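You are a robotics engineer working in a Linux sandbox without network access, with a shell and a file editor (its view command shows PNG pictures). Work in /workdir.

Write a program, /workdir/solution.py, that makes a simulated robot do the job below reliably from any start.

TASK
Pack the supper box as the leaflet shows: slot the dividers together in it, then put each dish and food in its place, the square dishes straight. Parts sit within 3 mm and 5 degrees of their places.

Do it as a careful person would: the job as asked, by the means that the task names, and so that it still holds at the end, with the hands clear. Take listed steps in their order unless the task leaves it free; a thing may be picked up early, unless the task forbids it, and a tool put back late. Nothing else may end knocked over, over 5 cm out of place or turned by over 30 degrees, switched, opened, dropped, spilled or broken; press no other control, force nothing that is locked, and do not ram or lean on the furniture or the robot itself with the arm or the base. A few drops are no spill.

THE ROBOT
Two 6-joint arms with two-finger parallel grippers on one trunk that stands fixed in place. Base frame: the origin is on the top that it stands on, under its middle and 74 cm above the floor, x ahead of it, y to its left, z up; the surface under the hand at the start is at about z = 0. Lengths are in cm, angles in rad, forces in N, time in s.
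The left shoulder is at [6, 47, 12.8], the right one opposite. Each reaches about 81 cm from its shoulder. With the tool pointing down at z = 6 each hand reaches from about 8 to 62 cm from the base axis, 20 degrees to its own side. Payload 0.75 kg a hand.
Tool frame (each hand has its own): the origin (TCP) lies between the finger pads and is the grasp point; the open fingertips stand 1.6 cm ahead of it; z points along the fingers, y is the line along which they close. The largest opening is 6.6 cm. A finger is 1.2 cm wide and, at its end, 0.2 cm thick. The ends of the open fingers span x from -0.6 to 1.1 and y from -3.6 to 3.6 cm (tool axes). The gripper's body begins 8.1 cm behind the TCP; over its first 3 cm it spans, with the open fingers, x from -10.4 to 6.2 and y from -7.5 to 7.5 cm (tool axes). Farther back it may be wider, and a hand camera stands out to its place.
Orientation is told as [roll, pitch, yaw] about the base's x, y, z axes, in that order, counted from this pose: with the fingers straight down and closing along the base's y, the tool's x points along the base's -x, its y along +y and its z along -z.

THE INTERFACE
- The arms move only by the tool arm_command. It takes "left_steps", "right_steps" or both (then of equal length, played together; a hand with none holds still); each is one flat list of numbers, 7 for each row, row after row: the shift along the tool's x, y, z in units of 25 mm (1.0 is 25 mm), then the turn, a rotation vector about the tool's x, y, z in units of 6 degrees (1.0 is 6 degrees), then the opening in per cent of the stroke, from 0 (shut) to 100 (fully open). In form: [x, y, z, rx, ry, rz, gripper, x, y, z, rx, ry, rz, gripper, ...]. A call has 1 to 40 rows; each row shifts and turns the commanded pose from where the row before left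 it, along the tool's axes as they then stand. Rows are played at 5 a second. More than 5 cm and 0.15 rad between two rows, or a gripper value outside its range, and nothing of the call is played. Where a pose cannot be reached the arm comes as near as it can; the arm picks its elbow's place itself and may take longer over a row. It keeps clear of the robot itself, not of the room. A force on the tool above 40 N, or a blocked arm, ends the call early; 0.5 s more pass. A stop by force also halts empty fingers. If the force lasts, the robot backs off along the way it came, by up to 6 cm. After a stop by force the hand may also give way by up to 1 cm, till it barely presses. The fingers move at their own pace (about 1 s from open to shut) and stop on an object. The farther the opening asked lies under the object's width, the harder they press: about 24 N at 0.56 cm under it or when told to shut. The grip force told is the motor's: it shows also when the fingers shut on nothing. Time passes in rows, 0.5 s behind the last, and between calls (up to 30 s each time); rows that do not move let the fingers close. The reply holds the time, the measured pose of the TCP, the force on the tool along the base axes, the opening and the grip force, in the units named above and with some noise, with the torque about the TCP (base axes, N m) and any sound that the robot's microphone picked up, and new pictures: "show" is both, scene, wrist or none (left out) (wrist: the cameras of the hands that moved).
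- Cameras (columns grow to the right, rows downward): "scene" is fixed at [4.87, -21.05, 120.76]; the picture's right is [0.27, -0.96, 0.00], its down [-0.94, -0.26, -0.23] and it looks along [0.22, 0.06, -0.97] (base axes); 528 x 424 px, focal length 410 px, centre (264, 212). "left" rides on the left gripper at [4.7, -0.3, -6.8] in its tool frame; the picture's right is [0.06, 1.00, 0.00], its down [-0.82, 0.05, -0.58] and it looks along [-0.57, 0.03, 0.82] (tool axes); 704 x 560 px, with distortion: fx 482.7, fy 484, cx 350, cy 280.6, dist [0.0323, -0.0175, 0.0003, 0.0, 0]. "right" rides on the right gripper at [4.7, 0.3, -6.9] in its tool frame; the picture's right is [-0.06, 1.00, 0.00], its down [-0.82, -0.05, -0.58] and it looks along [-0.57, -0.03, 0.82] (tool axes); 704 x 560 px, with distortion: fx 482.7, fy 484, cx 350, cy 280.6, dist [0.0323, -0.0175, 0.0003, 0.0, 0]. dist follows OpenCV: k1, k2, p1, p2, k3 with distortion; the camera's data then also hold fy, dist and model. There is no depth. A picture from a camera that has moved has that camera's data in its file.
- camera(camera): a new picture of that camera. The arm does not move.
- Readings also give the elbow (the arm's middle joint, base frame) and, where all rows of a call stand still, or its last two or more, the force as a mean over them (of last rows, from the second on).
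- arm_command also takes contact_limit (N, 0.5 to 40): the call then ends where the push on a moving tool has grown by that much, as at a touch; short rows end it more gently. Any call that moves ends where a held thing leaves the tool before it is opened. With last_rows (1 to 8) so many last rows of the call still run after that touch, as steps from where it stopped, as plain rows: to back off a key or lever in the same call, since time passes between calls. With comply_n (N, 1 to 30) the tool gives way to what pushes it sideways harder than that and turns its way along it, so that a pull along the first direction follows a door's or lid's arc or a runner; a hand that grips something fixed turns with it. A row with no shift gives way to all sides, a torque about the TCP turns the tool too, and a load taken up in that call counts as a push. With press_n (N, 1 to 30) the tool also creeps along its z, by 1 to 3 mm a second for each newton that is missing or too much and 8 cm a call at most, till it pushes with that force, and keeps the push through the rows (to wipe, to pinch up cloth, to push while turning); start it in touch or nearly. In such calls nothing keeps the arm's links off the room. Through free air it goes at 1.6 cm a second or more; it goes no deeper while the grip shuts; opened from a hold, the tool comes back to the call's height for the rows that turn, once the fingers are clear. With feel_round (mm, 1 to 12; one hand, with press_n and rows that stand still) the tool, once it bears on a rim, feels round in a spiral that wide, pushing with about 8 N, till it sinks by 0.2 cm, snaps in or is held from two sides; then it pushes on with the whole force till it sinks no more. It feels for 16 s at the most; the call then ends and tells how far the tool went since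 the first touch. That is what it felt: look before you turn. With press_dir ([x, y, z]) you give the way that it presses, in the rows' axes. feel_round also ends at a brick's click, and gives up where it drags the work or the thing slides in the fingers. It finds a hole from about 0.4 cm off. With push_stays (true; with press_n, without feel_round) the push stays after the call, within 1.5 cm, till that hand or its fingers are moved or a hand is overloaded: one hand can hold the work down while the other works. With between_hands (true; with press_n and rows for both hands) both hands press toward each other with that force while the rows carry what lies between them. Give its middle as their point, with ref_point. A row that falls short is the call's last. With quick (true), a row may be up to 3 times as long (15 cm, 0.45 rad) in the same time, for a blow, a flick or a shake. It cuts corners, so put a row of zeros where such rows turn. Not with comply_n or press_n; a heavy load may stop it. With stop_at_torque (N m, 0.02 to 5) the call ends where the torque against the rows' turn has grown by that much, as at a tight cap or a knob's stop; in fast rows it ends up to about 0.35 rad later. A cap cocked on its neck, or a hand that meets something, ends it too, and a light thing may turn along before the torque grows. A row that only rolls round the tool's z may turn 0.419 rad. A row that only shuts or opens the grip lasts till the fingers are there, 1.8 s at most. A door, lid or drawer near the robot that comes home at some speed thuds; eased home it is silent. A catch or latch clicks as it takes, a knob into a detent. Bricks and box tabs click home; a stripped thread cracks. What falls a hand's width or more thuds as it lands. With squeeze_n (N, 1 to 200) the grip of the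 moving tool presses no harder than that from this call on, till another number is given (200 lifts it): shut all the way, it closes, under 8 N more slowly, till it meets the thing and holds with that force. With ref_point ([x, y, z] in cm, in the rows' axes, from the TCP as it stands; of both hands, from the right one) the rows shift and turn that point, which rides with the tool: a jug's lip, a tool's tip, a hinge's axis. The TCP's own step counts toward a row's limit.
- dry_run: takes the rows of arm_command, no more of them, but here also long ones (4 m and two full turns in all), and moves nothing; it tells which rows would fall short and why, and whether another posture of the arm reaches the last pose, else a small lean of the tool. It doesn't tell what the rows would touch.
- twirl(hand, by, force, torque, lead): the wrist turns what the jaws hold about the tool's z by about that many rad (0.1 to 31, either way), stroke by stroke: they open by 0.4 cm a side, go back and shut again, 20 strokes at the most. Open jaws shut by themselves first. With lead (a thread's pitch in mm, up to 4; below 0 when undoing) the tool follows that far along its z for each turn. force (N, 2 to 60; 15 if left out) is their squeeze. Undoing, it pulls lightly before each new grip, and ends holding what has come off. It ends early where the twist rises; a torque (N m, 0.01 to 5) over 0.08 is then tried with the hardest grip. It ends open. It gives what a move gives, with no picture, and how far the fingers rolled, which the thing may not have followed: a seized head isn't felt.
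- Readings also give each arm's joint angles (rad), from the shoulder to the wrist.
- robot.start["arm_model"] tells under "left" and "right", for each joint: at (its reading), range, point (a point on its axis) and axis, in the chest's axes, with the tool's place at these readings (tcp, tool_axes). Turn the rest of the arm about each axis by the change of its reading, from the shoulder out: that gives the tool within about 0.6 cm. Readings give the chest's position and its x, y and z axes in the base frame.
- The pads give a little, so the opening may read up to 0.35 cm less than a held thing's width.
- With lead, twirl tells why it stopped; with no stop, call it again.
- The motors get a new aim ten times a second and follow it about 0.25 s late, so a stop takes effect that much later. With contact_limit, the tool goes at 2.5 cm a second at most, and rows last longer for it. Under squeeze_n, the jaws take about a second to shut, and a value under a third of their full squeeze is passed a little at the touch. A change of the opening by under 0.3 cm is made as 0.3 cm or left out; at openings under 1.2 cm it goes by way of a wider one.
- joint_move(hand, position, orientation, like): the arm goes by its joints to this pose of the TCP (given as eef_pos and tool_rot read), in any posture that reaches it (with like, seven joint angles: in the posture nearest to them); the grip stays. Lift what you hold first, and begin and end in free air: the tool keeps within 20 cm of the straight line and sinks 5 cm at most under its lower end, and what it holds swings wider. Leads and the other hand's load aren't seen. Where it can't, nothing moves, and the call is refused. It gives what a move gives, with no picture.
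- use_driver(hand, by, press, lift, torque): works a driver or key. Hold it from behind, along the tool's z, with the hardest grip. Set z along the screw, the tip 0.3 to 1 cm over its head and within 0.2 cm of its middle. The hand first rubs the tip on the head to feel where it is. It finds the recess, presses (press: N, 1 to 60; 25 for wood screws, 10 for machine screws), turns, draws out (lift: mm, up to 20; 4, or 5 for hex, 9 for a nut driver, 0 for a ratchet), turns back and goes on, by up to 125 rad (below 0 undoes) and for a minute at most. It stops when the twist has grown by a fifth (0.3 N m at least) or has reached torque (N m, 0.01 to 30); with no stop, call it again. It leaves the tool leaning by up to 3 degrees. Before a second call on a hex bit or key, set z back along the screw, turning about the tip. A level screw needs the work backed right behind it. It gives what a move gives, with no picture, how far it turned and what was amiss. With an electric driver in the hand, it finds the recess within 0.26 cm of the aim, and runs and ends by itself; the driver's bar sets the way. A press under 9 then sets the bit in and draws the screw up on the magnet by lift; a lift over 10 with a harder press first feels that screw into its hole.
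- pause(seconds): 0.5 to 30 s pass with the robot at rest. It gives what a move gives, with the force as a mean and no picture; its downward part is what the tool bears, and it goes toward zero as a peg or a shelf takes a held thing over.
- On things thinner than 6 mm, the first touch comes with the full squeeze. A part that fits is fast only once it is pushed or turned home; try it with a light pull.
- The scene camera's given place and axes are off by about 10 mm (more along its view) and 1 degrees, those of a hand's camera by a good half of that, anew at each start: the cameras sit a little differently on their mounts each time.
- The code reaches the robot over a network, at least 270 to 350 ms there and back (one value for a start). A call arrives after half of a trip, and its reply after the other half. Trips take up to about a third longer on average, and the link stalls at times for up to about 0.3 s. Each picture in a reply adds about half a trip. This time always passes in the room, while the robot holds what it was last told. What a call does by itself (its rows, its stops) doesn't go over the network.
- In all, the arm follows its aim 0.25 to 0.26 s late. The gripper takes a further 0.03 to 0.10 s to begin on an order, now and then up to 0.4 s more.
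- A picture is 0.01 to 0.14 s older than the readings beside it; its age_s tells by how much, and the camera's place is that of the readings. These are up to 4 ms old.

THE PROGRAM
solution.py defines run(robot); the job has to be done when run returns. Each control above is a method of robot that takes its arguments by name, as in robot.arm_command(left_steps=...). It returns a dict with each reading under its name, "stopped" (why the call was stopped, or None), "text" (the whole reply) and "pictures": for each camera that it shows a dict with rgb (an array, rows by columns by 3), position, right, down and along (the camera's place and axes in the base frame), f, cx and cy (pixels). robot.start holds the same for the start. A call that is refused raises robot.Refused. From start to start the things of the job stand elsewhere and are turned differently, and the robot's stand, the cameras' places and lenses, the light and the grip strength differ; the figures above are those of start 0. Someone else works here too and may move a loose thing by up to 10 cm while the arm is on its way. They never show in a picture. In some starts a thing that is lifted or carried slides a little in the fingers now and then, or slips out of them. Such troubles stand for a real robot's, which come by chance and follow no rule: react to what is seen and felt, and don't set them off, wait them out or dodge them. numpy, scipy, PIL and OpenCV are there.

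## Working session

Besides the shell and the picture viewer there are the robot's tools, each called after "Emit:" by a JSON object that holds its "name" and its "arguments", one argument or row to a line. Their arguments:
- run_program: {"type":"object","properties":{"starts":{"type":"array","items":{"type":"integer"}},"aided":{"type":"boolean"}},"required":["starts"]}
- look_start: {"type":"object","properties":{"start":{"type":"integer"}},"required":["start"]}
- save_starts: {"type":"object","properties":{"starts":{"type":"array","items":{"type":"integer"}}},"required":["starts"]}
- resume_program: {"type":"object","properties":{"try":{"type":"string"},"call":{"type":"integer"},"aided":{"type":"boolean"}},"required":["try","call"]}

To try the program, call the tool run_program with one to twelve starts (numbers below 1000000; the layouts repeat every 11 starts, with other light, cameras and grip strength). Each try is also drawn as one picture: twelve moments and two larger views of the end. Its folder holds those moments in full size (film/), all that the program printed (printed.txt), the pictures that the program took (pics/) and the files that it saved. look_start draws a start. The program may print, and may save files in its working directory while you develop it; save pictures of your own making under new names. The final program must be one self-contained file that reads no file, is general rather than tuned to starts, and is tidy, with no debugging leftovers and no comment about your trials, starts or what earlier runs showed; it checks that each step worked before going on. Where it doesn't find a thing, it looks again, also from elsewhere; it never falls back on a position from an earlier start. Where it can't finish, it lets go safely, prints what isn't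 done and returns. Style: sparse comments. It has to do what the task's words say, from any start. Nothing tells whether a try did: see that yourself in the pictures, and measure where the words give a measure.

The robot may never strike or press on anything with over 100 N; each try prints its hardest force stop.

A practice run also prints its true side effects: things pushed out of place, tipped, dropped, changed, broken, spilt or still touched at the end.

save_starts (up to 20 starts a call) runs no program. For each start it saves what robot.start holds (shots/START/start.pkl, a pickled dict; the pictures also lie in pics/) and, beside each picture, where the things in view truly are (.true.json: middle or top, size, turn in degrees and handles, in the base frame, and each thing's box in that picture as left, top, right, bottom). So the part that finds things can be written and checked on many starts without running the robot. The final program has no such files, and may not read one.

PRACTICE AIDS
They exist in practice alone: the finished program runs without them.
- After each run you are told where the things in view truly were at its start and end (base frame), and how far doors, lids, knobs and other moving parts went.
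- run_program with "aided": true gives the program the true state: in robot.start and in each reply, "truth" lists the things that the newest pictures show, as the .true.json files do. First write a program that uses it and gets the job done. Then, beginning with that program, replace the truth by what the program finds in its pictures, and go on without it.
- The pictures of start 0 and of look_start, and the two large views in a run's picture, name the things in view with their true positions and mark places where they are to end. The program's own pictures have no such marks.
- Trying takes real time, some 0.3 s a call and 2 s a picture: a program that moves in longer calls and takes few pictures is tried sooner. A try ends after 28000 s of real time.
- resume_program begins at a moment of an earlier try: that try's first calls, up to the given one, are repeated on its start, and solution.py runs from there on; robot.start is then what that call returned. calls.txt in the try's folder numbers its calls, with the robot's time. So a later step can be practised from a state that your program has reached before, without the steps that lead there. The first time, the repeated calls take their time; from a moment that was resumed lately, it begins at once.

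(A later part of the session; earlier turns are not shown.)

```bash
cd /workdir; cat src/40_box.py src/50_things.py
```

```text
# ---------------------------------------------------------------- box and calibration

BOX_INSIDE, BOX_HEIGHT, BOX_FLOOR, SLOT_TOP = (27.0, 18.0), 4.4, 0.6, 4.2
SLOT_DEPTH = SLOT_TOP - BOX_FLOOR
BOX_RIM = grid(np.linspace(-13.5, 13.5, 7), (-9, 9), [BOX_HEIGHT])
BOX_RIM = np.vstack([BOX_RIM, grid((-13.5, 13.5), np.linspace(-4.5, 4.5, 3), [BOX_HEIGHT])])
BOX_LINES = (grid(np.arange(-13, 14), (-9, 0, 9), [BOX_HEIGHT]),
             grid((-13.5, -4.6, 4.6, 13.5), np.arange(-8.5, 9), [BOX_HEIGHT]))
BOX_WALLS = [wall for way in (1, -1) for wall in (block(13.8 * way, 0, 2.2, 0.3, 9.6, 2.2),
                                                   block(0, 9.3 * way, 2.2, 14.1, 0.3, 2.2))]
TABLE_COLOUR = np.array([1, 0.733, 0.48])
ERROR_SPREAD = np.r_[np.array([1, 1, 1, 3, 3, 3]) * DEG, [0.5] * 3, [0.5 * DEG] * 3, [0.6] * 3, [0.8 * DEG] * 3]


def match_box(view, pose, reach, blocks=(), divided=False):
    """The red-to-black edges of the rim and the dividers and, close up, the rim against the table."""
    eye, segments = inverse(pose)[:3, 3], []
    for side in range(4):
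        spin = turn(Z, side * np.pi / 2)
        far, wide = (13.51, 9.0) if side % 2 == 0 else (9.0, 13.51)
        out = spin[:3, 0] @ eye
        lines = [(far + 0.03, 4.38, LESS_RED) if out > far else (far, 4.29, LESS_RED)]
        if reach < 10 and out < far + 0.5:
            lines.append((far + 0.585, 4.38, BRIGHTER))
        if divided:
            lines += [(x - 0.3, SLOT_TOP, LESS_RED) for x in ((0,) if side % 2 else (-4.6, 4.6)) if out > x]
        segments += [(*moved(spin, np.array([[x, wide - 0.5, z], [x, 0.5 - wide, z]])), tone) for x, z, tone in lines]
    return view.match_segments(pose, segments, 0.6 if length(eye) > 22 else 0.3, reach, blocks)


def spot_box(views):
    chart = max((view.from_above(view.rgb[..., 0] > 2.0 * view.rgb[..., 1] + 10, BOX_HEIGHT)[0] for view in views),
                key=np.sum)
    return rectangles(chart, BOX_INSIDE, 3, 60, 1)[0] if chart.sum() > 500 else None


def match_fingers(view, pose, reach):
    segments = []
    for side in (1, -1):
        chain = (np.array([[-2.13, 0.45, -4.55], [-0.51, 0, 0], [0.5, 0, 0], [0.5, 0.168, 0], [1.0, 1.3, -2.55]])
                 + [0, view.opening / 2, 0]) * [1, side, 1]
        for start, end in (chain[0:2], chain[1:3], chain[3:5]):
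            start, end = start + 0.12 * unit(end - start), end + 0.12 * unit(start - end)
            segments.append((start, end, BRIGHTER) if side > 0 else (end, start, BRIGHTER))
    return view.match_segments(pose, segments, 0.1, reach, masked=False)


def measure_fingers(views):
    """Matches the outline of the open fingers in the mean of pictures with various backgrounds."""
    arm = views[0].arm
    blend = View(arm, views[0].rgb)
    blend.rgb, blend.opening = np.mean([view.rgb for view in views], 0, np.float32), views[0].opening
    pose, share, matches = refine(np.eye(4), ERROR_SPREAD[12:] * [1, 1, 1, 2, 2, 2], (70, 45, 25, 12, 6, 3, 3),
                                  [(blend, arm.given_mount)], match_fingers)
    if share < 0.6:
        raise Trouble(f'the {arm.name} camera does not show its fingers')
    arm.set_errors(np.r_[arm.errors[:12], offset(pose, np.eye(4))])
    return matches[0]


def adjust(arms, box, sightings, fingers):
    """Finds the arms' errors and the box's pose that explain all sightings (view, matches) of the rim."""
    spread = np.r_[np.tile(ERROR_SPREAD, len(arms)), 20, 20, 1]

    def misses(values):
        for arm, errors in zip(arms, values[:-3].reshape(-1, 18)):
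            arm.set_errors(errors)
        pose = box @ flat(*values[-3:])
        return np.concatenate([matches.misses(inverse(view.camera) @ pose) for view, matches in sightings]
                              + [fingers[arm].misses(inverse(arm.mount)) for arm in arms])

    values = np.concatenate([arm.errors for arm in arms] + [np.zeros(3)])
    for tolerance in (30, 6, 1.5):
        values = robust_fit(misses, values, spread, tolerance, 3)
    misses(values)
    return box @ flat(*values[-3:])


def sight_box(view, box):
    """Matches the rim in one picture without trusting the camera's pose."""
    spread, eyes = [4, 4, 4, 0.1, 0.1, 0.1], [(view, view.camera)]
    for fresh in (False, True):
        start = spot_box([view]) if fresh else box
        if start is not None:
            start = start @ turn(Z, np.pi * (start[:2, 0] @ box[:2, 0] < 0))
            _, share, matches = refine(start, spread, (45, 25, 12, 6, 3, 3), eyes, match_box)
            if share > 0.8 and len(matches[0].points) > 90:
                return view, matches[0]
    return None


def balance(views):
    """Sets a camera's colour gains so that the table has its usual colour."""
    points = grid(np.arange(5, 55, 2), np.arange(-55, 50, 2), [0])
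    colours = 1.0 + np.vstack([sample(view.rgb, view.pixels(points[view.sees(points)])[None])[0]
                               for view in views if view.sees(points).any()])
    views[0].arm.gain = TABLE_COLOUR / (np.median(colours[:, 1]) * np.median(colours / colours[:, 1:2], 0))

# ---------------------------------------------------------------- things

ANY = (-999, 999)
BLUE, GREEN, YELLOW = ((205, 270), (0.2, 2), ANY), ((52, 160), (0.2, 2), ANY), ((37, 60), (0.5, 2), (0.6, 9))
WHITE, PINK, RED = (ANY, (-1, 0.24), (0.6, 9)), ((-40, 16), (0.09, 0.42), (0.7, 9)), ((-20, 4), (0.4, 2), ANY)
ORANGE, OCHRE = ((13, 24.5), (0.42, 2), (0.85, 9)), ((32.5, 41), (0.44, 0.75), (0.7, 9))
BROWN, CREAM, BLACK = ((12, 28), (0.25, 2), (0.25, 0.95)), ((34, 46), (0.2, 0.5), (0.85, 9)), (ANY, ANY, (-1, 0.48))
UMBER, PAPER, GLOSS = ((0, 50), ANY, (0, 0.75)), (ANY, (-1, 0.13), (0.7, 9)), (ANY, ANY, ANY, (-1, 0.25))


def lathe(*profile):
    """A round body from its radii at some heights."""
    angles = np.arange(40) * np.pi / 20
    return np.vstack([np.c_[r * np.cos(angles), r * np.sin(angles), np.full(40, z)] for r, z in profile])


def square(*profile):
    return np.vstack([grid((-r, r), (-r, r), [z]) for r, z in profile])


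def pillow(size, radius=0.0):
    ball = unit(grid(*[(0, 0.41, 1)] * 3)[1:]) * radius + np.array(size) / 2 - radius
    return np.unique(np.vstack([ball * signs for signs in corners((2, 2, 2))]), axis=0) + [0, 0, size[2] / 2]


class Kind:
    """A shape of convex, coloured parts, with its origin in the middle of its bounds.

    It looks the same after a turn by period degrees, and may lie in one of the falls (attitude, odds)."""

    def __init__(self, name, period, falls, parts, marks=(), walls=0, floors=(0, 1.2), screens=(), sheen=None):
        self.name, self.period, self.floors, self.sheen = name, period * DEG, floors, sheen
        self.rests = [(np.eye(4), 1), *falls]
        self.size = np.ptp(np.vstack([part for part, _ in parts]), axis=0)
        self.parts = [(part - [0, 0, self.size[2] / 2], colour) for part, colour in [*parts, *marks]]
        self.solids, self.screens = len(parts), list(screens)
        self.points = np.vstack([part for part, _ in self.parts])
        self.radius = length(self.points).max()
        x, y, z = self.size / 2
        self.hull = grid(np.linspace(-x, x, int(x) + 2), (-y, y), (-z, z))
        self.blocks = [block(0, 0, 0, x, y, z) if period else block(0, 0, 0, x, z)]
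        if walls:
            self.blocks = [(turn(Z, k * 2 * np.pi / walls) @ shift(x - 0.16), np.array([0.16, x * np.tan(np.pi / walls), z]))
                           for k in range(walls)]

    def foot(self, pose):
        return moved(pose, self.points)[:, 2].min()

    def resting(self, pose, floor):
        return shift(z=floor - self.foot(pose)) @ pose

    def outline(self, pose, count, blocks=(), marks=True):
        """Points, tangents and part numbers of the edges that a camera sees of the shape at this pose."""
        parts = [part for part, _ in self.parts[:None if marks else self.solids]]
        spacing = 2 * np.pi * min(self.radius, 7) / length(pose[:3, 3]) / count
        pieces, fronts = [], []
        for k in np.argsort([length(moved(pose, part).mean(0)) for part in parts]):
            pixels = np.float32(project(np.eye(3), moved(pose, parts[k])) * 500)
            ring = parts[k][cv2.convexHull(pixels, returnPoints=False)[:, 0]]
            runs, rays = np.roll(ring, -1, 0) - ring, unit(moved(pose, ring))
            planes = np.cross(rays, np.roll(rays, -1, 0))
            ends = np.cumsum(length(planes))
            places = np.arange(spacing / 2, ends[-1], spacing)
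            side = np.searchsorted(ends, places)
            points = ring[side] + runs[side] * (1 - (ends[side] - places) / length(planes)[side])[:, None]
            seen = ~blocked([*blocks, *carried(pose, self.screens)], np.zeros((1, 3)), moved(pose, points))
            for front in fronts:
                seen &= (unit(moved(pose, points)) @ front.T).min(1) < -0.005
            fronts.append(unit(planes))
            pieces.append((points[seen], unit(runs[side])[seen], np.full(seen.sum(), k)))
        return map(np.concatenate, zip(*pieces))

    def tints(self, view, pixels, parts):
        """How well the pixels, a row for each point, have the colour of that point's part."""
        fit = np.zeros(pixels.shape[:2], np.float32)
        for k in np.unique(parts):
            fit[parts == k] = sample(tint(view, self.sheen or self.parts[k][1]), pixels[parts == k])
        return fit

    def match(self, view, pose, reach, blocks=()):
        points, tangents, parts = self.outline(pose, 40 + 12 * min(self.radius, 7), blocks)

        def strength(lines, colours):
            step, outward = colours[:, 4:] - colours[:, :-4], 2.5 * (lines[:, 2:3] - lines[:, :1])
            inside, outside = (self.tints(view, lines[:, 2:-2] + way * outward, parts) for way in (-1, 1))
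            rise = np.sqrt(length(2 * step - step.mean(2, keepdims=True)) / 7)
            return rise * (1 + (inside - outside) * (0.8 if reach > 3 else 0.3))

        return view.match(pose, points, tangents, reach, strength)

    def sides(self, view, pose, steps, width, blocks, marks):
        """Colour fit just inside and just outside the outline for each shift, where it is seen, and the parts."""
        back = inverse(view.camera)
        count = (20 + 3 * min(self.radius, 7)) * np.clip(0.3 / width, 0.5, 2)
        points, tangents, parts = self.outline(back @ pose, count, carried(back, blocks), marks)
        points, tangents = moved(back @ pose, points), tangents @ (back @ pose)[:3, :3].T
        pixels = project(view.lens, points[:, None] + steps @ back[:3, :3].T)
        outward = (unit(np.cross(tangents, points))[:, :2] * width * view.lens[0, 0] / points[:, 2:])[:, None]
        seen = ~marked(view.hidden, pixels) & (points[:, 2:] > 2)
        return self.tints(view, pixels - outward, parts), self.tints(view, pixels + outward, parts), seen, parts

    def contrast(self, views, pose, steps, width=0.3, blocks=(), fees=0.0):
        """How well the right colours end at the outline, at the best shift of the pose, and that pose."""
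        total, count = 0, 0
        for view in views:
            inside, outside, seen, _ = self.sides(view, pose, steps, width, blocks, False)
            total, count = total + ((inside - outside) * seen).sum(0), count + np.maximum(seen.sum(0), 0.7 * len(seen))
        scores = total / np.maximum(count, 1) - fees
        return scores.max(), shift(*steps[scores.argmax()]) @ pose

    def colouring(self, views, pose, blocks=()):
        """How well each colour shows, in the part where it shows best."""
        samples = [self.sides(view, pose, np.zeros((1, 3)), 0.13, blocks, True) for view in views]
        inside, _, seen, parts = map(np.concatenate, zip(*samples))
        inside, parts, best = inside[seen], parts[seen[:, 0]], {}
        for k in np.unique(parts):
            colour = self.parts[k][1]
            best[colour] = max(best.get(colour, 0), min(1, 2 * inside[parts == k].mean()))
        return np.mean([*best.values()] or [0])

    def fit(self, views, pose, spread, reaches, blocks=(), play=0.04, frame=np.eye(4)):
        """Returns the fitted pose and the share of the outline that lies on edges."""
        screens = {view: carried(inverse(view.camera), blocks) for view in views}
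        return refine(pose, spread, reaches, [(view, view.camera) for view in views],
                      lambda view, at, reach: self.match(view, at, reach, screens[view]), play, frame)[:2]

    def end_edges(self, view, pose, slips, blocks):
        """For each slip of a divider along itself, how many points of its ends lie on an edge that reddens outward."""
        back = inverse(view.camera)
        points, tangents, _ = self.outline(back @ pose, 250, carried(back, blocks))
        points, tangents = (part[np.abs(tangents[:, 0]) < 0.5] for part in (points, tangents))
        pixels = view.pixels(moved(pose, points[:, None] + slips[:, None] * [1, 0, 0]))
        along = view.pixels(moved(pose, points + 0.01 * tangents)) - view.pixels(moved(pose, points))
        outward = unit(along)[:, None, ::-1] * [2, -2]
        red = np.log(cv2.GaussianBlur(np.float32(view.rgb[..., 0]), (0, 0), 0.8) + 15)
        rises = sample(red, pixels + outward) - sample(red, pixels - outward)
        return (np.clip(rises / 0.4, -0.5, 1) * ~marked(view.hidden, pixels)).sum(0)

    def fit_strip(self, views, start, across, blocks):
        """Fits a divider, then its ends apart; returns its pose, the share on edges and whether the ends were clear."""
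        pose, _ = self.fit(views, start, [across, across, 0.6, 0.001, 0.08, across / 12], (25, 12, 6, 3), blocks, 0.02, level(start))
        pose, slips = pose @ shift(offset(pose, start)[0]), np.linspace(-1.5, 1.5, 61)
        votes = sum(self.end_edges(view, pose, slips, blocks) for view in views) - 3 * slips ** 2
        pose = pose @ shift(slips[votes.argmax()])
        pose, share = self.fit(views, pose, [0.1, 0.3, 0.3, 0.001, 0.03, 0.02], (8, 5, 3, 3), blocks, 0.02, level(pose))
        return pose, share, votes.max() > 10 and share > 0.7

    def confirm(self, views, pose, blocks):
        """Fits the shape at rest close to a pose; returns a score up to 1 and the pose."""
        pose, share = self.fit(views, pose, [1, 1, 0.06, 0.01, 0.01, 0.3], (9, 5, 3, 3), blocks)
        if 0.3 < share < 0.8 and len(views) > 1:
            loose = [1, 1, 0.6] + [0.8 / self.radius] * 3
            leaning, better = self.fit(views, pose, loose, (9, 9, 5, 3, 3), blocks)
            pose, share = (leaning, better - 0.12) if better - 0.12 > share else (pose, share)
        contrast, _ = self.contrast(views, pose, np.zeros((1, 3)), blocks=blocks)
        _, odds = max(self.rests, key=lambda rest: np.abs(rest[0][2, :2]) @ np.abs(pose[2, :2]) + rest[0][2, 2] * pose[2, 2])
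        spine = moved(pose, np.linspace(-0.45, 0.45, 9)[:, None] * self.size * [1, 0, 0])
        odds *= np.median(distance_to(blocks, spine[:, None])) > 0.2 and self.foot(pose) > -0.7
        return odds * share * self.colouring(views, pose, blocks) * min(1, 0.4 + 1.5 * contrast), pose

    def align(self, views, near, attitude, floor, blocks):
        """The best contrast and pose at rest in an attitude, about a level pose."""
        stages = [(np.arange(0, max(self.period if abs(attitude[2, 2]) > 0.5 else 2 * np.pi, 0.02) - 0.01, 15 * DEG), 2, 2)]
        if self.radius > 6:
            stages = [(np.array([-3, 0, 3]) * DEG, 7, 5), (np.arange(-2, 3) * DEG, 2, 1)]
        for yaws, along, across in stages:
            steps = grid(np.linspace(-along, along, 17), np.arange(-across, across + 0.1, 0.25), [0]) @ near[:3, :3].T
            poses = [self.resting(near @ turn(Z, yaw) @ attitude, floor) for yaw in yaws]
            contrast, pose = max((self.contrast(views, pose, steps, blocks=blocks) for pose in poses), key=first)
            near = flat(*pose[:2, 3], heading(pose))
        return contrast, pose

    def seek(self, views, near, blocks=(), floors=None):
        """The best score and pose of the shape at rest about a level pose."""
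        best = 0, None
        for (attitude, odds), floor in itertools.product(self.rests, floors or self.floors):
            contrast, pose = self.align(views, near, attitude, floor, blocks) if best[0] < odds else (0, None)
            if contrast > 0.1:
                best = max(best, self.confirm(views, pose, blocks), key=first)
        return best

    def spot(self, views, blocks, count, within=True):
        """Scores and poses at the likeliest places in a part of the map, the best first."""
        height, found = self.size[2] * 0.6 + min(self.floors), []
        for colour, part in {colour: part for part, colour in self.parts[self.solids - 1::-1]}.items():
            charts, seen = map(np.array, zip(*[view.from_above(tint(view, colour), height) for view in views]))
            weights = np.array([view.weight(MAP) for view in views]) * seen
            chart = (charts * weights).sum(0) / (weights.sum(0) + 0.1) * within
            chart[distance_to(blocks, MAP[..., None, :] + [0, 0, 1.7]) < 0] = 0
            extent = np.ptp(part, axis=0)[:2]
            size = np.maximum(0.8 * extent, extent - 1.2) + 0.4
            for near in rectangles(chart, size, 1.8, 1 if self.radius < 6 else 45, count):
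                chosen = best_views(views, moved(near, corners(self.size * [0.7, 0.7, 0])) + [0, 0, height], blocks)
                for yaw in (0, np.pi)[:1 + (self.period > 4)] if chosen else ():
                    found.append(self.seek(chosen, near @ turn(Z, yaw), blocks))
        return sorted([pair for pair in found if pair[0]], key=first, reverse=True)


def best_views(views, points, blocks, count=3):
    worth = [view.weight(points).mean() * (view.sees(points) & ~blocked(blocks, view.camera[None, :3, 3], points)).mean() ** 3
             for view in views]
    return [views[k] for k in np.argsort(worth)[::-1][:count] if worth[k] > 0.15 * max(worth)]


def dish(name, colour, rim):
    return Kind(name, 90, [(ON_SIDE, 0.6), (UPSIDE_DOWN, 0.65)], [(square((2.45, 0), (2.84, 1.78)), colour)],
                [(square((2.81, 1.79)), rim), (square((2.58, 1.8)), colour)], walls=4)


ON_SIDE, ON_END, UPSIDE_DOWN = turn(X, np.pi / 2), turn(Y, np.pi / 2), turn(X, np.pi)
WHITE_DISH, GREEN_DISH = dish('white dish', WHITE, BLUE), dish('green dish', GREEN, UMBER)
BOWL = Kind('blue bowl', 0, [(ON_SIDE, 0.7), (UPSIDE_DOWN, 0.8)],
            [(lathe((1.98, 0), (2.41, 0.44), (2.79, 2.45), (2.74, 2.5)), BLUE)], walls=8)
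RADISH = Kind('radish', 0, [(ON_SIDE, 0.95)], [(lathe((1.52, 0), (1.75, 0.26), (1.75, 2.84), (1.52, 3.1)), OCHRE)])
SALMON = Kind('salmon', 180, [(ON_SIDE, 0.85), (ON_END, 0.85)], [(pillow((4.02, 2.63, 2.3), 0.45), ORANGE)])
OMELETTE = Kind('omelette', 180, [(ON_SIDE, 0.85), (ON_END, 0.85)], [(pillow((3.8, 2.8, 2.42), 0.53), YELLOW)])
RICE = Kind('rice cake', 0, [(ON_SIDE, 0.8), (UPSIDE_DOWN, 0.7)],
            [(lathe((2.53, 0), (2.69, 0.34), (2.69, 2.63), (2.54, 2.89)), WHITE),
             (lathe((0.28, 2.85), (0.66, 3.03), (0.81, 3.31), (0.66, 3.59), (0.28, 3.78)), RED)])
POT = Kind('soy pot', 0, [(ON_SIDE, 0.95)],
           [(lathe((1.51, 0), (1.87, 0.38), (1.87, 3.18), (1.7, 3.68)), BROWN),
            (lathe((1.78, 3.68), (1.78, 4.1)), CREAM), (lathe((0.27, 4.1), (0.5, 4.92)), BROWN)])
SWEET = Kind('bean sweet', 0, [(UPSIDE_DOWN, 0.8)],
             [(lathe((1.8, 0), (2.39, 0.45), (2.43, 1.1), (2.27, 1.9), (1.66, 2.6), (0.8, 2.98), (0.1, 3.1)), PINK)])
LONG_DIVIDER, SHORT_DIVIDER = (
    Kind(name, 180, [(ON_SIDE, 0.9)], [(pillow((span, 0.6, 3.6)), BLACK)], floors=(0, 0.6, 1.6, BOX_HEIGHT), sheen=GLOSS)
    for name, span in (('long divider', 26.8), ('short divider', 17.8)))

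NOTCHES = {LONG_DIVIDER: grid((-4.6, 4.6), [0], (0.5, 0.9, 1.3)), SHORT_DIVIDER: grid([0], [0], (-0.5, -0.9, -1.3))}


def notched(kind, views, pose):
    """How much lighter than the divider around them the places of its notches are."""
    points = moved(pose, NOTCHES[kind][:, None] + grid(np.linspace(-1.2, 1.2, 13), [0], [0]))
    lines = np.vstack([sample(view.rgb[..., 0], view.pixels(points)) * view.sees(points).all(1)[:, None] for view in views])
    return (lines[:, 4:-4].max(1) - np.maximum(lines[:, 0], lines[:, -1]).astype(float)).mean()


RACK_SLOTS = ((LONG_DIVIDER, 4.45), (SHORT_DIVIDER, 0), (SHORT_DIVIDER, -4.45))
RACK = block(0, 0, -1.6, 7.5, 6.1, 0.8)
FULL_RACK = Kind('rack', 360, [], [(pillow(kind.size) + [0, y, 0], BLACK) for kind, y in RACK_SLOTS],
                 floors=(0.6,), screens=[RACK])
BOARD = Kind('board', 180, [], [(pillow((25, 17, 1.2), 0.2), CREAM)], floors=(0,))
LEAFLET = Kind('leaflet', 360, [], [(np.array([[x, y, z] for x in (-21, 21) for y, z in ((-9.6, 0), (4.3, 26.2))]), PAPER)])
LEAFLET_STAND = [(shift(y=-2.65) @ turn(X, 62 * DEG) @ shift(z=-2), np.array([21.2, 15, 2.1])), block(0, 4, -3, 21.2, 6, 10)]


def spot_leaflet(views):
    """The pose of the leaflet, which faces the robot from the far side, and the share of its outline seen."""
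    pose = shift(65, -5, 13.3)
    for reach in ((15, 36), (7.5, 7.5)):
        steps = grid(*[np.arange(-far, far + 1, 1.5) for far in reach], [0])
        _, pose = max((LEAFLET.contrast(views, flat(*pose[:2, 3], yaw * DEG, 13.3), steps, 1.2)
                       for yaw in range(-115, -64, 5)), key=first)
    views = sorted(views, key=lambda view: -LEAFLET.contrast([view], pose, np.zeros((1, 3)), 1.2)[0])[:5]
    return LEAFLET.fit(views, pose, [2, 2, 0, 0, 0, 0.1], (25, 12, 6, 3), play=0.1)
```

```bash
cd /workdir; cat src/60_motion.py src/70_job.py
```

```text
# ---------------------------------------------------------------- moving and looking

TRAVEL_HEIGHT = 7.0
POLE = [block(0, 0, 60, 2.5, 60), block(0, 0, 2, 5, 2.5)]
BEHIND_POLE = [block(-10, 0, 60, 10, 4, 60)]
STANDS = [part for y in (47, -47) for part in (block(6, y, 8, 5.5, 8), block(6, y, 1, 9.7, 1.5))]
BACK_OF_TABLE = [block(66, 0, 14, 17, 90, 14)]
PANTRY_CORNERS = [block(74, 52, 5, 10, 20, 5), block(74, -62, 10, 10, 21, 10.5)]
TABLE = grid(np.arange(2, 72, 4), np.arange(-70, 54, 4), [1.5])


class Cell:
    """The two arms and what stands in their way."""

    def __init__(self, robot):
        self.arms = [Arm(robot, 'left'), Arm(robot, 'right')]
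        self.random = np.random.default_rng(0)
        self.furniture = BACK_OF_TABLE
        self.box = None

    def other(self, arm):
        return self.arms[arm is self.arms[0]]

    def nearer(self, point):
        return sorted(self.arms, key=lambda arm: length(arm.shoulder[:3, 3] - point))

    def leeway(self, centres, radii):
        return np.minimum(distance_to(self.furniture + POLE + BEHIND_POLE, centres, radii),
                          distance_to(STANDS, centres[..., :-6, :], radii[:-6]))

    def room(self, arm, joints, floor=TRAVEL_HEIGHT, mate=None):
        """How far the arm is, at these joints, from the floor level, the furniture and the other arm."""
        centres, radii = arm.balls(joints)
        room = self.leeway(centres, radii) - 1.4
        others, sizes = self.other(arm).balls(mate)
        squares = ((centres ** 2).sum(-1)[..., None] + (others ** 2).sum(-1)[..., None, :]
                   - 2 * centres @ np.swapaxes(others, -1, -2))
        room = np.minimum(room, (np.sqrt(np.abs(squares)) - radii[:, None] - sizes).min((-1, -2)) - 2)
        return np.minimum(room, (centres[..., 2] - radii).min(-1) - floor)

    def route(self, arm, goal):
        """Joint positions that lead to goal through free air, or None."""
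        def folded(joints, share):
            return joints + share * (PARKED - joints) * [0, 1, 1, 1, 1, 0]

        start = arm.joints
        needed = max(min(0, self.room(arm, np.array([start, goal])).min() - 0.2), -1.3)
        middle = (start + goal) / 2
        ways = [[]] + [[folded(middle, share)] for share in (0.15, 0.3, 0.6)]
        ways += [[folded(start, share), folded(goal, share)] for share in (0.2, 0.5, 1)]
        for near in ([middle], [folded(start, 0.3), folded(goal, 0.3)]):
            ways += list(near + self.random.normal(0, 0.45, (60, len(near), 6)) * [1, 0.6, 0.6, 1, 1, 2])
        for way in ways:
            stops = [start, *way, goal]
            joints = np.vstack([np.linspace(a, b, int(np.abs(b - a).max() / 0.06) + 4)[1:]
                                for a, b in zip(stops, stops[1:])])
            if all(map(within_limits, way)) and outreach(joints).min() > 6 and self.room(arm, joints).min() > needed:
                return stops[1:]
        return None

    def travel(self, arm, goal):
        way = self.route(arm, goal)
        if way is None and self.park(self.other(arm)):
            way = self.route(arm, goal)
        if way is None:
            raise Trouble(f'the {arm.name} arm has no free way')
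        arm.follow(way, 2.5 if arm.held else 4.0)
        arm.swing()

    def park(self, arm):
        """Folds an empty arm away; tells whether it moved."""
        way = None if arm.held or np.abs(arm.joints - PARKED).max() < 0.1 else self.route(arm, PARKED)
        if way:
            arm.follow(way, 4.0)
        return bool(way)

    def viewpoints(self, arm, points, distance, elevation, blocks=(), count=1500, targets=None):
        """Random joint positions that aim the camera at the targets, with the points that each sees."""
        targets = points.mean(0)[None] if targets is None else targets
        azimuth, roll = self.random.uniform(-np.pi, np.pi, (2, count))
        cameras = turn(Z, azimuth) @ turn(Y, np.pi / 2 + self.random.uniform(*elevation, count) * DEG) @ turn(Z, roll)
        cameras[:, :3, 3] = (self.random.choice(targets, count)
                             - self.random.uniform(*distance, (count, 1)) * cameras[:, :3, 2])
        cameras = cameras @ turn(X, -self.random.uniform(0.02, 0.25, count))
        joints = arm.solve(cameras @ inverse(arm.mount))
        good = within_limits(joints) & (distance_to(STANDS, moved(cameras @ inverse(arm.mount), GRIPPER[:, :3])) > 9)
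        joints, cameras = joints[good], cameras[good]
        seen = ~marked(finger_mask(arm, FULL_OPENING, 20), project(arm.lens, moved(inverse(cameras), points)))
        eyes = cameras[:, None, :3, 3]
        seen &= ~blocked([*blocks, *POLE], eyes, points[None])
        centres, radii = self.other(arm).balls()
        for centre, radius in zip(centres[radii > 0], radii[radii > 0]):
            part = np.clip(((centre - eyes) * (points - eyes)).sum(2) / ((points - eyes) ** 2).sum(2), 0, 1)
            seen &= length(eyes + part[..., None] * (points - eyes) - centre) > radius + 0.5
        return joints, cameras, seen

    def snap(self, arm):
        view = arm.picture()
        self.other(arm).read(arm.reply)
        view.mate = self.other(arm).joints
        view.hide(self.other(arm))
        return view

    def visit(self, arm, joints, costs):
        """Takes a picture from the cheapest of the joint positions that can be reached."""
        order = np.argsort(costs)[:150]
        order = order[np.isfinite(costs[order])]
        for k in order[self.room(arm, joints[order]) > 0.5][:4] if len(order) else ():
            way = self.route(arm, joints[k])
            if way:
                arm.jaws = FULL_OPENING
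                try:
                    arm.follow(way, 4.0)
                    return self.snap(arm)
                except Trouble as trouble:
                    print(f'Looking round: {trouble}.')
        return None

    def look(self, arm, points, distance, elevation, blocks=(), unlike=None, axis=np.zeros(3)):
        """Takes a picture of the points, from another side (of axis) than the view unlike; None if it cannot."""
        joints, cameras, seen = self.viewpoints(arm, points, distance, elevation, [*blocks, *self.furniture])
        rays, across = cameras[:, :3, 3] - points.mean(0), np.eye(3) - np.outer(axis, axis)
        costs = 10 * (1 - seen.mean(1)) + 0.25 * length(joints - arm.joints) + 0.06 * length(rays)
        if unlike:
            costs += 4 * np.maximum(unit(rays @ across) @ unit((unlike.camera[:3, 3] - points.mean(0)) @ across), 0.3)
        return self.visit(arm, joints, np.where(seen.mean(1) > 0.4, costs, np.inf))

    def survey(self, count, views=()):
        """Adds pictures from high up, count for each arm, of the parts of the table seen least."""
        views = list(views)
        for arm in self.arms:
            self.park(self.other(arm))
            side = TABLE[TABLE[:, 1] * np.sign(arm.shoulder[1, 3]) > -12]
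            for _ in range(count):
                joints, cameras, seen = self.viewpoints(arm, side, (38, 56), (50, 90), count=3000, targets=side)
                lack = np.maximum(1 - sum(view.weight(side) * view.sees(side) for view in views), 0.05)
                gain = np.minimum(view_weight(cameras[:, None, :3, 3] - side) * seen, lack).sum(1)
                views += filter(None, [self.visit(arm, joints, 2 * length(joints - arm.joints) - gain)])
        return views

    def calibration_poses(self, arm, count):
        """Views of the box that differ as much as can be, in a short order."""
        joints, _, seen = self.viewpoints(arm, moved(self.box, BOX_RIM), (24, 48), (38, 90), self.furniture, 5000)
        joints = joints[np.argsort(-seen.mean(1))[:max((seen.mean(1) > 0.7).sum(), 60)][:400]]
        joints = joints[self.room(arm, joints) > 3]
        if len(joints) < count:
            raise Trouble(f'the {arm.name} arm cannot look at the box')
        scaled = joints * [3, 1.5, 1.5, 1, 1, 0.6]
        chosen = [0]
        while len(chosen) < count:
            chosen.append(length(scaled[:, None] - scaled[chosen]).min(1).argmax())
        poses, rest = [arm.joints], list(joints[chosen])
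        while rest:
            poses.append(rest.pop(length(np.array(rest) - poses[-1]).argmin()))
        return poses[1:]

    def calibrate(self):
        """Calibrates both arms on the box and returns the pictures taken, or None if they do not agree."""
        for arm in self.arms:
            arm.set_errors(np.zeros(18))
        views, sightings = self.survey(3), []
        fingers = {arm: measure_fingers([view for view in views if view.arm is arm]) for arm in self.arms}
        self.box = spot_box(views)
        if self.box is None:
            return None
        for arm in self.arms[::-1]:
            self.park(self.other(arm))
            own = []
            for joints in self.calibration_poses(arm, 10):
                for view in filter(None, [self.visit(arm, joints[None], np.zeros(1))]):
                    views.append(view)
                    own += filter(None, [sight_box(view, self.box)])
                    self.box = adjust([arm], self.box, own, fingers) if own else self.box
            if len(own) < 6:
                return None
            sightings += own
            fingers[arm] = measure_fingers([view for view in views if view.arm is arm])
            balance([view for view in views if view.arm is arm])
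        self.box = adjust(self.arms, self.box, sightings, fingers)
        misfits = [np.median(np.abs(matches.misses(inverse(view.camera) @ self.box))) for view, matches in sightings]
        for view in views:
            view.hide(self.other(view.arm))
        note('calibrated', self.box, len(sightings), max(misfits))
        return views if sorted(misfits)[-2] < 2 else None

# ---------------------------------------------------------------- the job

def grips(width, height, depth, offsets=(0,), attitude=np.eye(4), fee=0.0):
    """Tool poses in a thing's frame that reach depth beyond a point at height, with their widths and costs."""
    return [(attitude @ shift(along, 0, height) @ pointing(0, tilt * DEG) @ shift(z=depth), width,
             fee + ((tilt + 7 * along) / (15 if along else 35)) ** 2)
            for along in offsets for tilt in (0, 15, -15, 30, -30, 40, -40, 50, -50)]


class Thing:
    """Something to be packed: its place in the box, the ways to grip it, and where it was last seen."""

    def __init__(self, kind, x, y, raised, squeeze, ways, yaw=0.0):
        self.kind, self.squeeze = kind, squeeze
        self.place = flat(x, y, yaw, BOX_FLOOR + raised + kind.size[2] / 2)
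        self.spins = turn(Z, np.arange(0, 6.28, kind.period or 15 * DEG))
        if kind is RADISH:
            self.spins = np.vstack([self.spins, self.spins @ UPSIDE_DOWN])
        tools, self.widths, self.fees = map(np.array, zip(*ways))
        self.grips = self.spins @ tools[:, None]
        self.divider = kind in (LONG_DIVIDER, SHORT_DIVIDER)
        # A divider is let go while it still stands proud, and only from a grip at its middle.
        self.drop = shift(z=2.4 * self.divider)
        self.ends = grid((-kind.size[0] / 2, kind.size[0] / 2), [0], [-kind.size[2] / 2])
        self.pose, self.sure, self.done, self.tries = None, False, False, 0


def supper():
    """The things in the order of the leaflet."""
    def dish_grips(width, rim, depth):
        return grips(width, rim, depth) + grips(width - 0.2, 0, 0.4, attitude=UPSIDE_DOWN, fee=6)

    def slice_grips(kind):
        return grips(kind.size[1], 0.3, 0.25) + grips(kind.size[0], 0.3, 0.25, attitude=turn(Z, np.pi / 2), fee=0.7)

    def round_grips(width, height):
        return grips(width, height, 0.3) + grips(width, -height, 0.3, attitude=UPSIDE_DOWN, fee=6)

    def strip_grips(*offsets):
        """By the faces from the top edge or, if it lies flat, by both edges."""
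        return grips(0.6, 0.5, 0.7, offsets[:3]) + [
            way for side in (ON_SIDE, inverse(ON_SIDE)) for depth, fee in ((0.15, 3), (-0.1, 5))
            for way in grips(3.6, 0, depth, offsets, side, fee)]

    long, short = strip_grips(0, 6, -6, 11, -11), strip_grips(0, 6, -6)
    column, row, dish_floor = 9.2, 4.65, 0.52
    return [Thing(LONG_DIVIDER, 0, 0, 0, 200, long),
            Thing(SHORT_DIVIDER, -4.6, 0, 0, 200, short, np.pi / 2),
            Thing(SHORT_DIVIDER, 4.6, 0, 0, 200, short, np.pi / 2),
            Thing(GREEN_DISH, column, row, 0, 10, dish_grips(5.6, 0.9, 0.6)),
            Thing(WHITE_DISH, 0, row, 0, 10, dish_grips(5.6, 0.9, 0.6)),
            Thing(BOWL, -column, row, 0, 10, dish_grips(5.3, 1.25, 0.8)),
            Thing(OMELETTE, column, row, dish_floor, 4, slice_grips(OMELETTE)),
            Thing(SALMON, 0, row, dish_floor, 4, slice_grips(SALMON)),
            Thing(RADISH, -column, row, dish_floor, 4, grips(3.5, 0.85, 0.3)),
            Thing(SWEET, column, -row, 0, 4, round_grips(4.8, -0.3)),
            Thing(POT, 0, -row, 0, 8, round_grips(3.75, -0.15)),
            Thing(RICE, -column, -row, 0, 4, round_grips(5.25, -0.1))]


def strain(arm, tools):
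    """How hard it is for an arm to come down to each tool pose; inf where it cannot."""
    joints, slant = arm.solve(np.array([tools, shift(z=TRAVEL_HEIGHT) @ tools])), np.abs(tools[..., 2, 1])
    good = within_limits(joints).all(0) & (np.ptp(joints, axis=0).max(-1) < 1) & (slant < 0.45)
    return np.where(good, stiffness(joints).sum(0) + 20 * slant ** 2, np.inf)


def stiffness(joints):
    """A cost that grows toward the ends of the joints' ranges."""
    return np.exp(np.minimum(np.abs(joints - (JOINT_LOW + JOINT_HIGH) / 2) - (JOINT_HIGH - JOINT_LOW) / 2, 1) / 0.15).sum(-1)


def cheapest(costs):
    return np.unravel_index(np.argmin(costs), np.shape(costs))


class Finder(Cell):
    """Keeps track of the box and the things."""

    def __init__(self, robot):
        super().__init__(robot)
        self.things, self.fixtures = supper(), []

    def obstacles(self, but=None, sure=False):
        things = [thing for thing in self.things if thing is not but and thing.pose is not None and thing.sure >= sure]
        return (carried(self.box, BOX_WALLS) + self.fixtures
                + [part for thing in things for part in carried(thing.pose, thing.kind.blocks)])

    def in_box(self, pose):
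        return (np.abs((inverse(self.box) @ pose)[:2, 3]) < np.array(BOX_INSIDE) / 2 + 1).all()

    def miss(self, thing):
        """The shift and turn of a thing from its place."""
        steps = np.array([offset(self.box @ thing.place @ spin, thing.pose) for spin in thing.spins])
        return steps[length(steps[:, 3:]).argmin()]

    def slotted(self, thing, pose):
        """For each end of a divider at a pose, whether it is in its slot."""
        ends = np.abs(moved(inverse(self.box @ thing.place) @ pose, thing.ends) - thing.ends * [0, 0, 1])
        near = np.abs(ends - thing.ends[1] * [1, 0, 0]) < [1.5, 0.5, SLOT_DEPTH - 0.15]
        return near.all(1) & thing.divider & (lean(pose) < 20 * DEG)

    def in_place(self, thing):
        """What has been put right more often is judged by limits nearer to those of the task."""
        step, slack = self.miss(thing), min(0.14 + 0.035 * thing.tries, 0.29)
        note('miss', thing.kind.name, step[:3], step[3:] / DEG, thing.tries)
        if thing.divider:
            return self.slotted(thing, thing.pose).all() and moved(thing.pose, thing.ends)[:, 2].max() < BOX_FLOOR + slack
        return (length(step[:2]) < slack and abs(step[2]) < 0.4 and length(step[3:5]) < 12 * DEG
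                and abs(step[5]) * bool(thing.kind.period) < 16 * slack * DEG)

    def awkwardness(self, box):
        """How hard the places are to reach; the box looks the same from both ends."""
        return sum(min((strain(arm, box @ thing.place @ thing.grips).min(1) + thing.fees * thing.widths).min()
                       for arm in self.arms) for thing in self.things[3:])

    def take_stock(self):
        """Calibrates, then notes where everything seems to be."""
        views = self.calibrate() or self.calibrate() or self.calibrate()
        if not views:
            raise Trouble('the arms could not be calibrated on the box')
        self.box = min(self.box, self.box @ turn(Z, np.pi), key=self.awkwardness)
        leaflet, share = spot_leaflet(views)
        if share < 0.6:
            views = self.survey(3, views)
            leaflet, share = spot_leaflet(views)
        note('leaflet', leaflet, share)
        stand = carried(leaflet, LEAFLET_STAND)
        if share > 0.4:
            self.furniture = stand + PANTRY_CORNERS
        taken = [(self.box, np.array([14.4, 9.9, BOX_HEIGHT]))] + stand + PANTRY_CORNERS + POLE + STANDS
        for _, pose in BOARD.spot(views, taken, 2)[:1]:
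            self.fixtures += carried(pose, BOARD.blocks)
        for score, pose in FULL_RACK.spot(views, taken, 4)[:1]:
            note('rack', pose, score)
            self.fixtures += carried(pose, [RACK])
            taken += carried(pose, FULL_RACK.blocks)
            for thing, (_, y) in zip(self.things, RACK_SLOTS):
                thing.pose = pose @ shift(y=y)
        found = [(score, thing, pose) for thing in self.things[3:] for score, pose in thing.kind.spot(views, taken, 6)]
        for _, thing, pose in sorted(found, key=first, reverse=True):
            if thing.pose is None and all(other.pose is None or length((other.pose - pose)[:2, 3]) > 3
                                          for other in self.things):
                thing.pose = pose
        for thing in self.things[3:]:
            try:
                self.locate(thing)
            except Trouble as trouble:
                print(f'Taking stock: {trouble}.')

    def anchor(self, view):
        """Corrects the camera pose of a picture by the box in it."""
        screens = [part for thing in self.things if thing.pose is not None and not thing.divider
                   for part in carried(thing.pose, thing.kind.blocks)]
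        screens += [(arm.load(), arm.held.kind.size / 2) for arm in self.arms if arm.held]
        screens = carried(inverse(self.box), screens)
        divided = all(thing.pose is not None and self.in_box(thing.pose) for thing in self.things[:3])
        seen, share, matches = refine(self.box, [0.4, 0.4, 0.15, 0.005, 0.005, 0.012], (25, 12, 6, 3, 3), [(view, view.camera)],
                                      functools.partial(match_box, blocks=screens, divided=divided))
        step = offset(self.box, seen)
        note('anchor', view, share, matches[0].sought, step[:3], step[3:] / DEG)
        if share < 0.4 or length(step[:2]) > 1 or abs(step[5]) > 3 * DEG:
            self.find_box()
            raise Trouble('the box was not where it had been')
        view.correction = self.box @ inverse(seen)

    def fit_divider(self, thing, views, pose, across):
        """Fits a divider at the box, leaving out what is as black as it: the rim, the outside and the other dividers."""
        for view in views:
            for at, half in carried(self.box, BOX_WALLS):
                outside = (view.camera - at)[:2, 3] @ (at - self.box)[:2, 3] > 0
                view.cover([(at, half) if outside else (shift(z=half[2] - 0.05) @ at, half * [1, 1, 0.02])])
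            for other in self.things[:3]:
                if other is not thing and other.done:
                    view.cover(carried(other.pose, other.kind.blocks))
        return thing.kind.fit_strip(views, pose, across, self.obstacles(thing))

    def as_read(self, view, pose):
        """Where a pose in the box lies by the readings of the arm that took the picture."""
        if self.in_box(pose):
            self.anchor(view)
        return inverse(view.correction) @ pose

    def move_box(self, box):
        for thing in self.things:
            if thing.pose is not None and self.in_box(thing.pose):
                thing.pose = box @ inverse(self.box) @ thing.pose
        self.box = box

    def follow_box(self, views):
        """Takes the box to be where anchored pictures show it; returns the change."""
        drift = np.mean([offset(self.box, inverse(view.correction) @ self.box) for view in views], 0)
        change = self.box @ flat(*drift[[0, 1, 5]]) @ inverse(self.box)
        self.move_box(change @ self.box)
        return change

    def find_box(self):
        arms = [arm for arm in self.nearer(self.box[:3, 3]) if not arm.held]
        for spread in (1, 1.5):
            views = self.inspect(moved(self.box, BOX_RIM * [spread, spread, 1]), 32 * spread, arms, [])
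            for start in filter(np.any, [self.box, spot_box(views)]) if views else ():
                start = start @ turn(Z, np.pi * (start[:2, 0] @ self.box[:2, 0] < 0))
                box, share, _ = refine(start, [2, 2, 0, 0, 0, 0.1], (45, 25, 12, 6, 3, 3),
                                       [(view, view.camera) for view in views], match_box, 0.1)
                note('find_box', share, offset(self.box, box))
                if share > 0.6:
                    return self.move_box(box)
        raise Trouble('the box was not found again')

    def inspect(self, points, distance, arms, blocks, axis=np.zeros(3)):
        """Two pictures of the points from different sides, or none."""
        for elevation, farther in ((60, 8), (35, 22)):
            for arm in arms:
                self.park(self.other(arm))
                top = self.look(arm, points, (distance, distance + farther), (elevation, 90), blocks)
                side = top and self.look(arm, points, (distance, distance + 20), (35, 75), blocks, top, axis)
                if side:
                    return [top, side]
        return []

    def examine(self, thing, pose):
        """Looks for a thing at and around a pose; tells whether it is there."""
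        kind, blocks, boxed = thing.kind, self.obstacles(thing, sure=not thing.divider), self.in_box(pose)
        views = self.inspect(moved(pose, corners(kind.size + [1.5, 1.5, 0])), 18 + 0.45 * kind.size[0],
                             self.nearer(pose[:3, 3]), blocks, pose[:3, 0] * thing.divider)
        if not views:
            return False
        for view in views if boxed else ():
            self.anchor(view)
        if self.slotted(thing, pose).any():
            upright = flat(*pose[:2, 3], heading(pose), pose[2, 3]) @ turn(Y, -np.arcsin(pose[2, 0]))
            fits = [self.fit_divider(thing, views, start, 0.2) for start in (upright, self.box @ thing.place)]
            options = [(share * kind.colouring(views, found, blocks), found) for found, share, _ in fits]
        else:
            options = [kind.confirm(views, pose, blocks)]
        if max(options, key=first)[0] < (0.5 if boxed else 0.75):
            options += kind.spot(views, blocks, 2, length(MAP - pose[:3, 3]) < 14)
        score, found = max(options, key=first)
        note('examine', kind, views, score, found)
        if score < 0.4:
            return False
        if thing.divider and lean(found) > 50 * DEG:
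            note('notches', notched(kind, views, found), notched(kind, views, found @ UPSIDE_DOWN))
            found = max(found, found @ UPSIDE_DOWN, key=functools.partial(notched, kind, views))
        thing.pose, thing.sure = found, length((found - pose)[:3, 3]) < 3
        self.follow_box(views)
        return True

    def guesses(self, thing):
        """Where a thing may be: where it was last, else nearby, else anywhere on the table."""
        last = thing.pose
        if last is not None:
            yield last
        for count in (0, 2, 4)[last is None:]:
            views = self.survey(count) if count else self.inspect(last[:3, 3] + grid((-12, 0, 12), (-12, 0, 12), [0]), 36,
                                                                  self.nearer(last[:3, 3]), [])
            spots = thing.kind.spot(views, self.obstacles(thing, sure=not thing.divider), 6) if views else []
            yield from [pose for score, pose in spots if score > 0.2][:1 + count]

    def locate(self, thing):
        empty = []
        for pose in self.guesses(thing):
            if sum(length((pose - other)[:2, 3]) < 3 for other in empty) < 2:
                if self.examine(thing, pose):
                    return
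                empty.append(pose)
        thing.pose = None
        raise Trouble(f'the {thing.kind.name} was not found')
```

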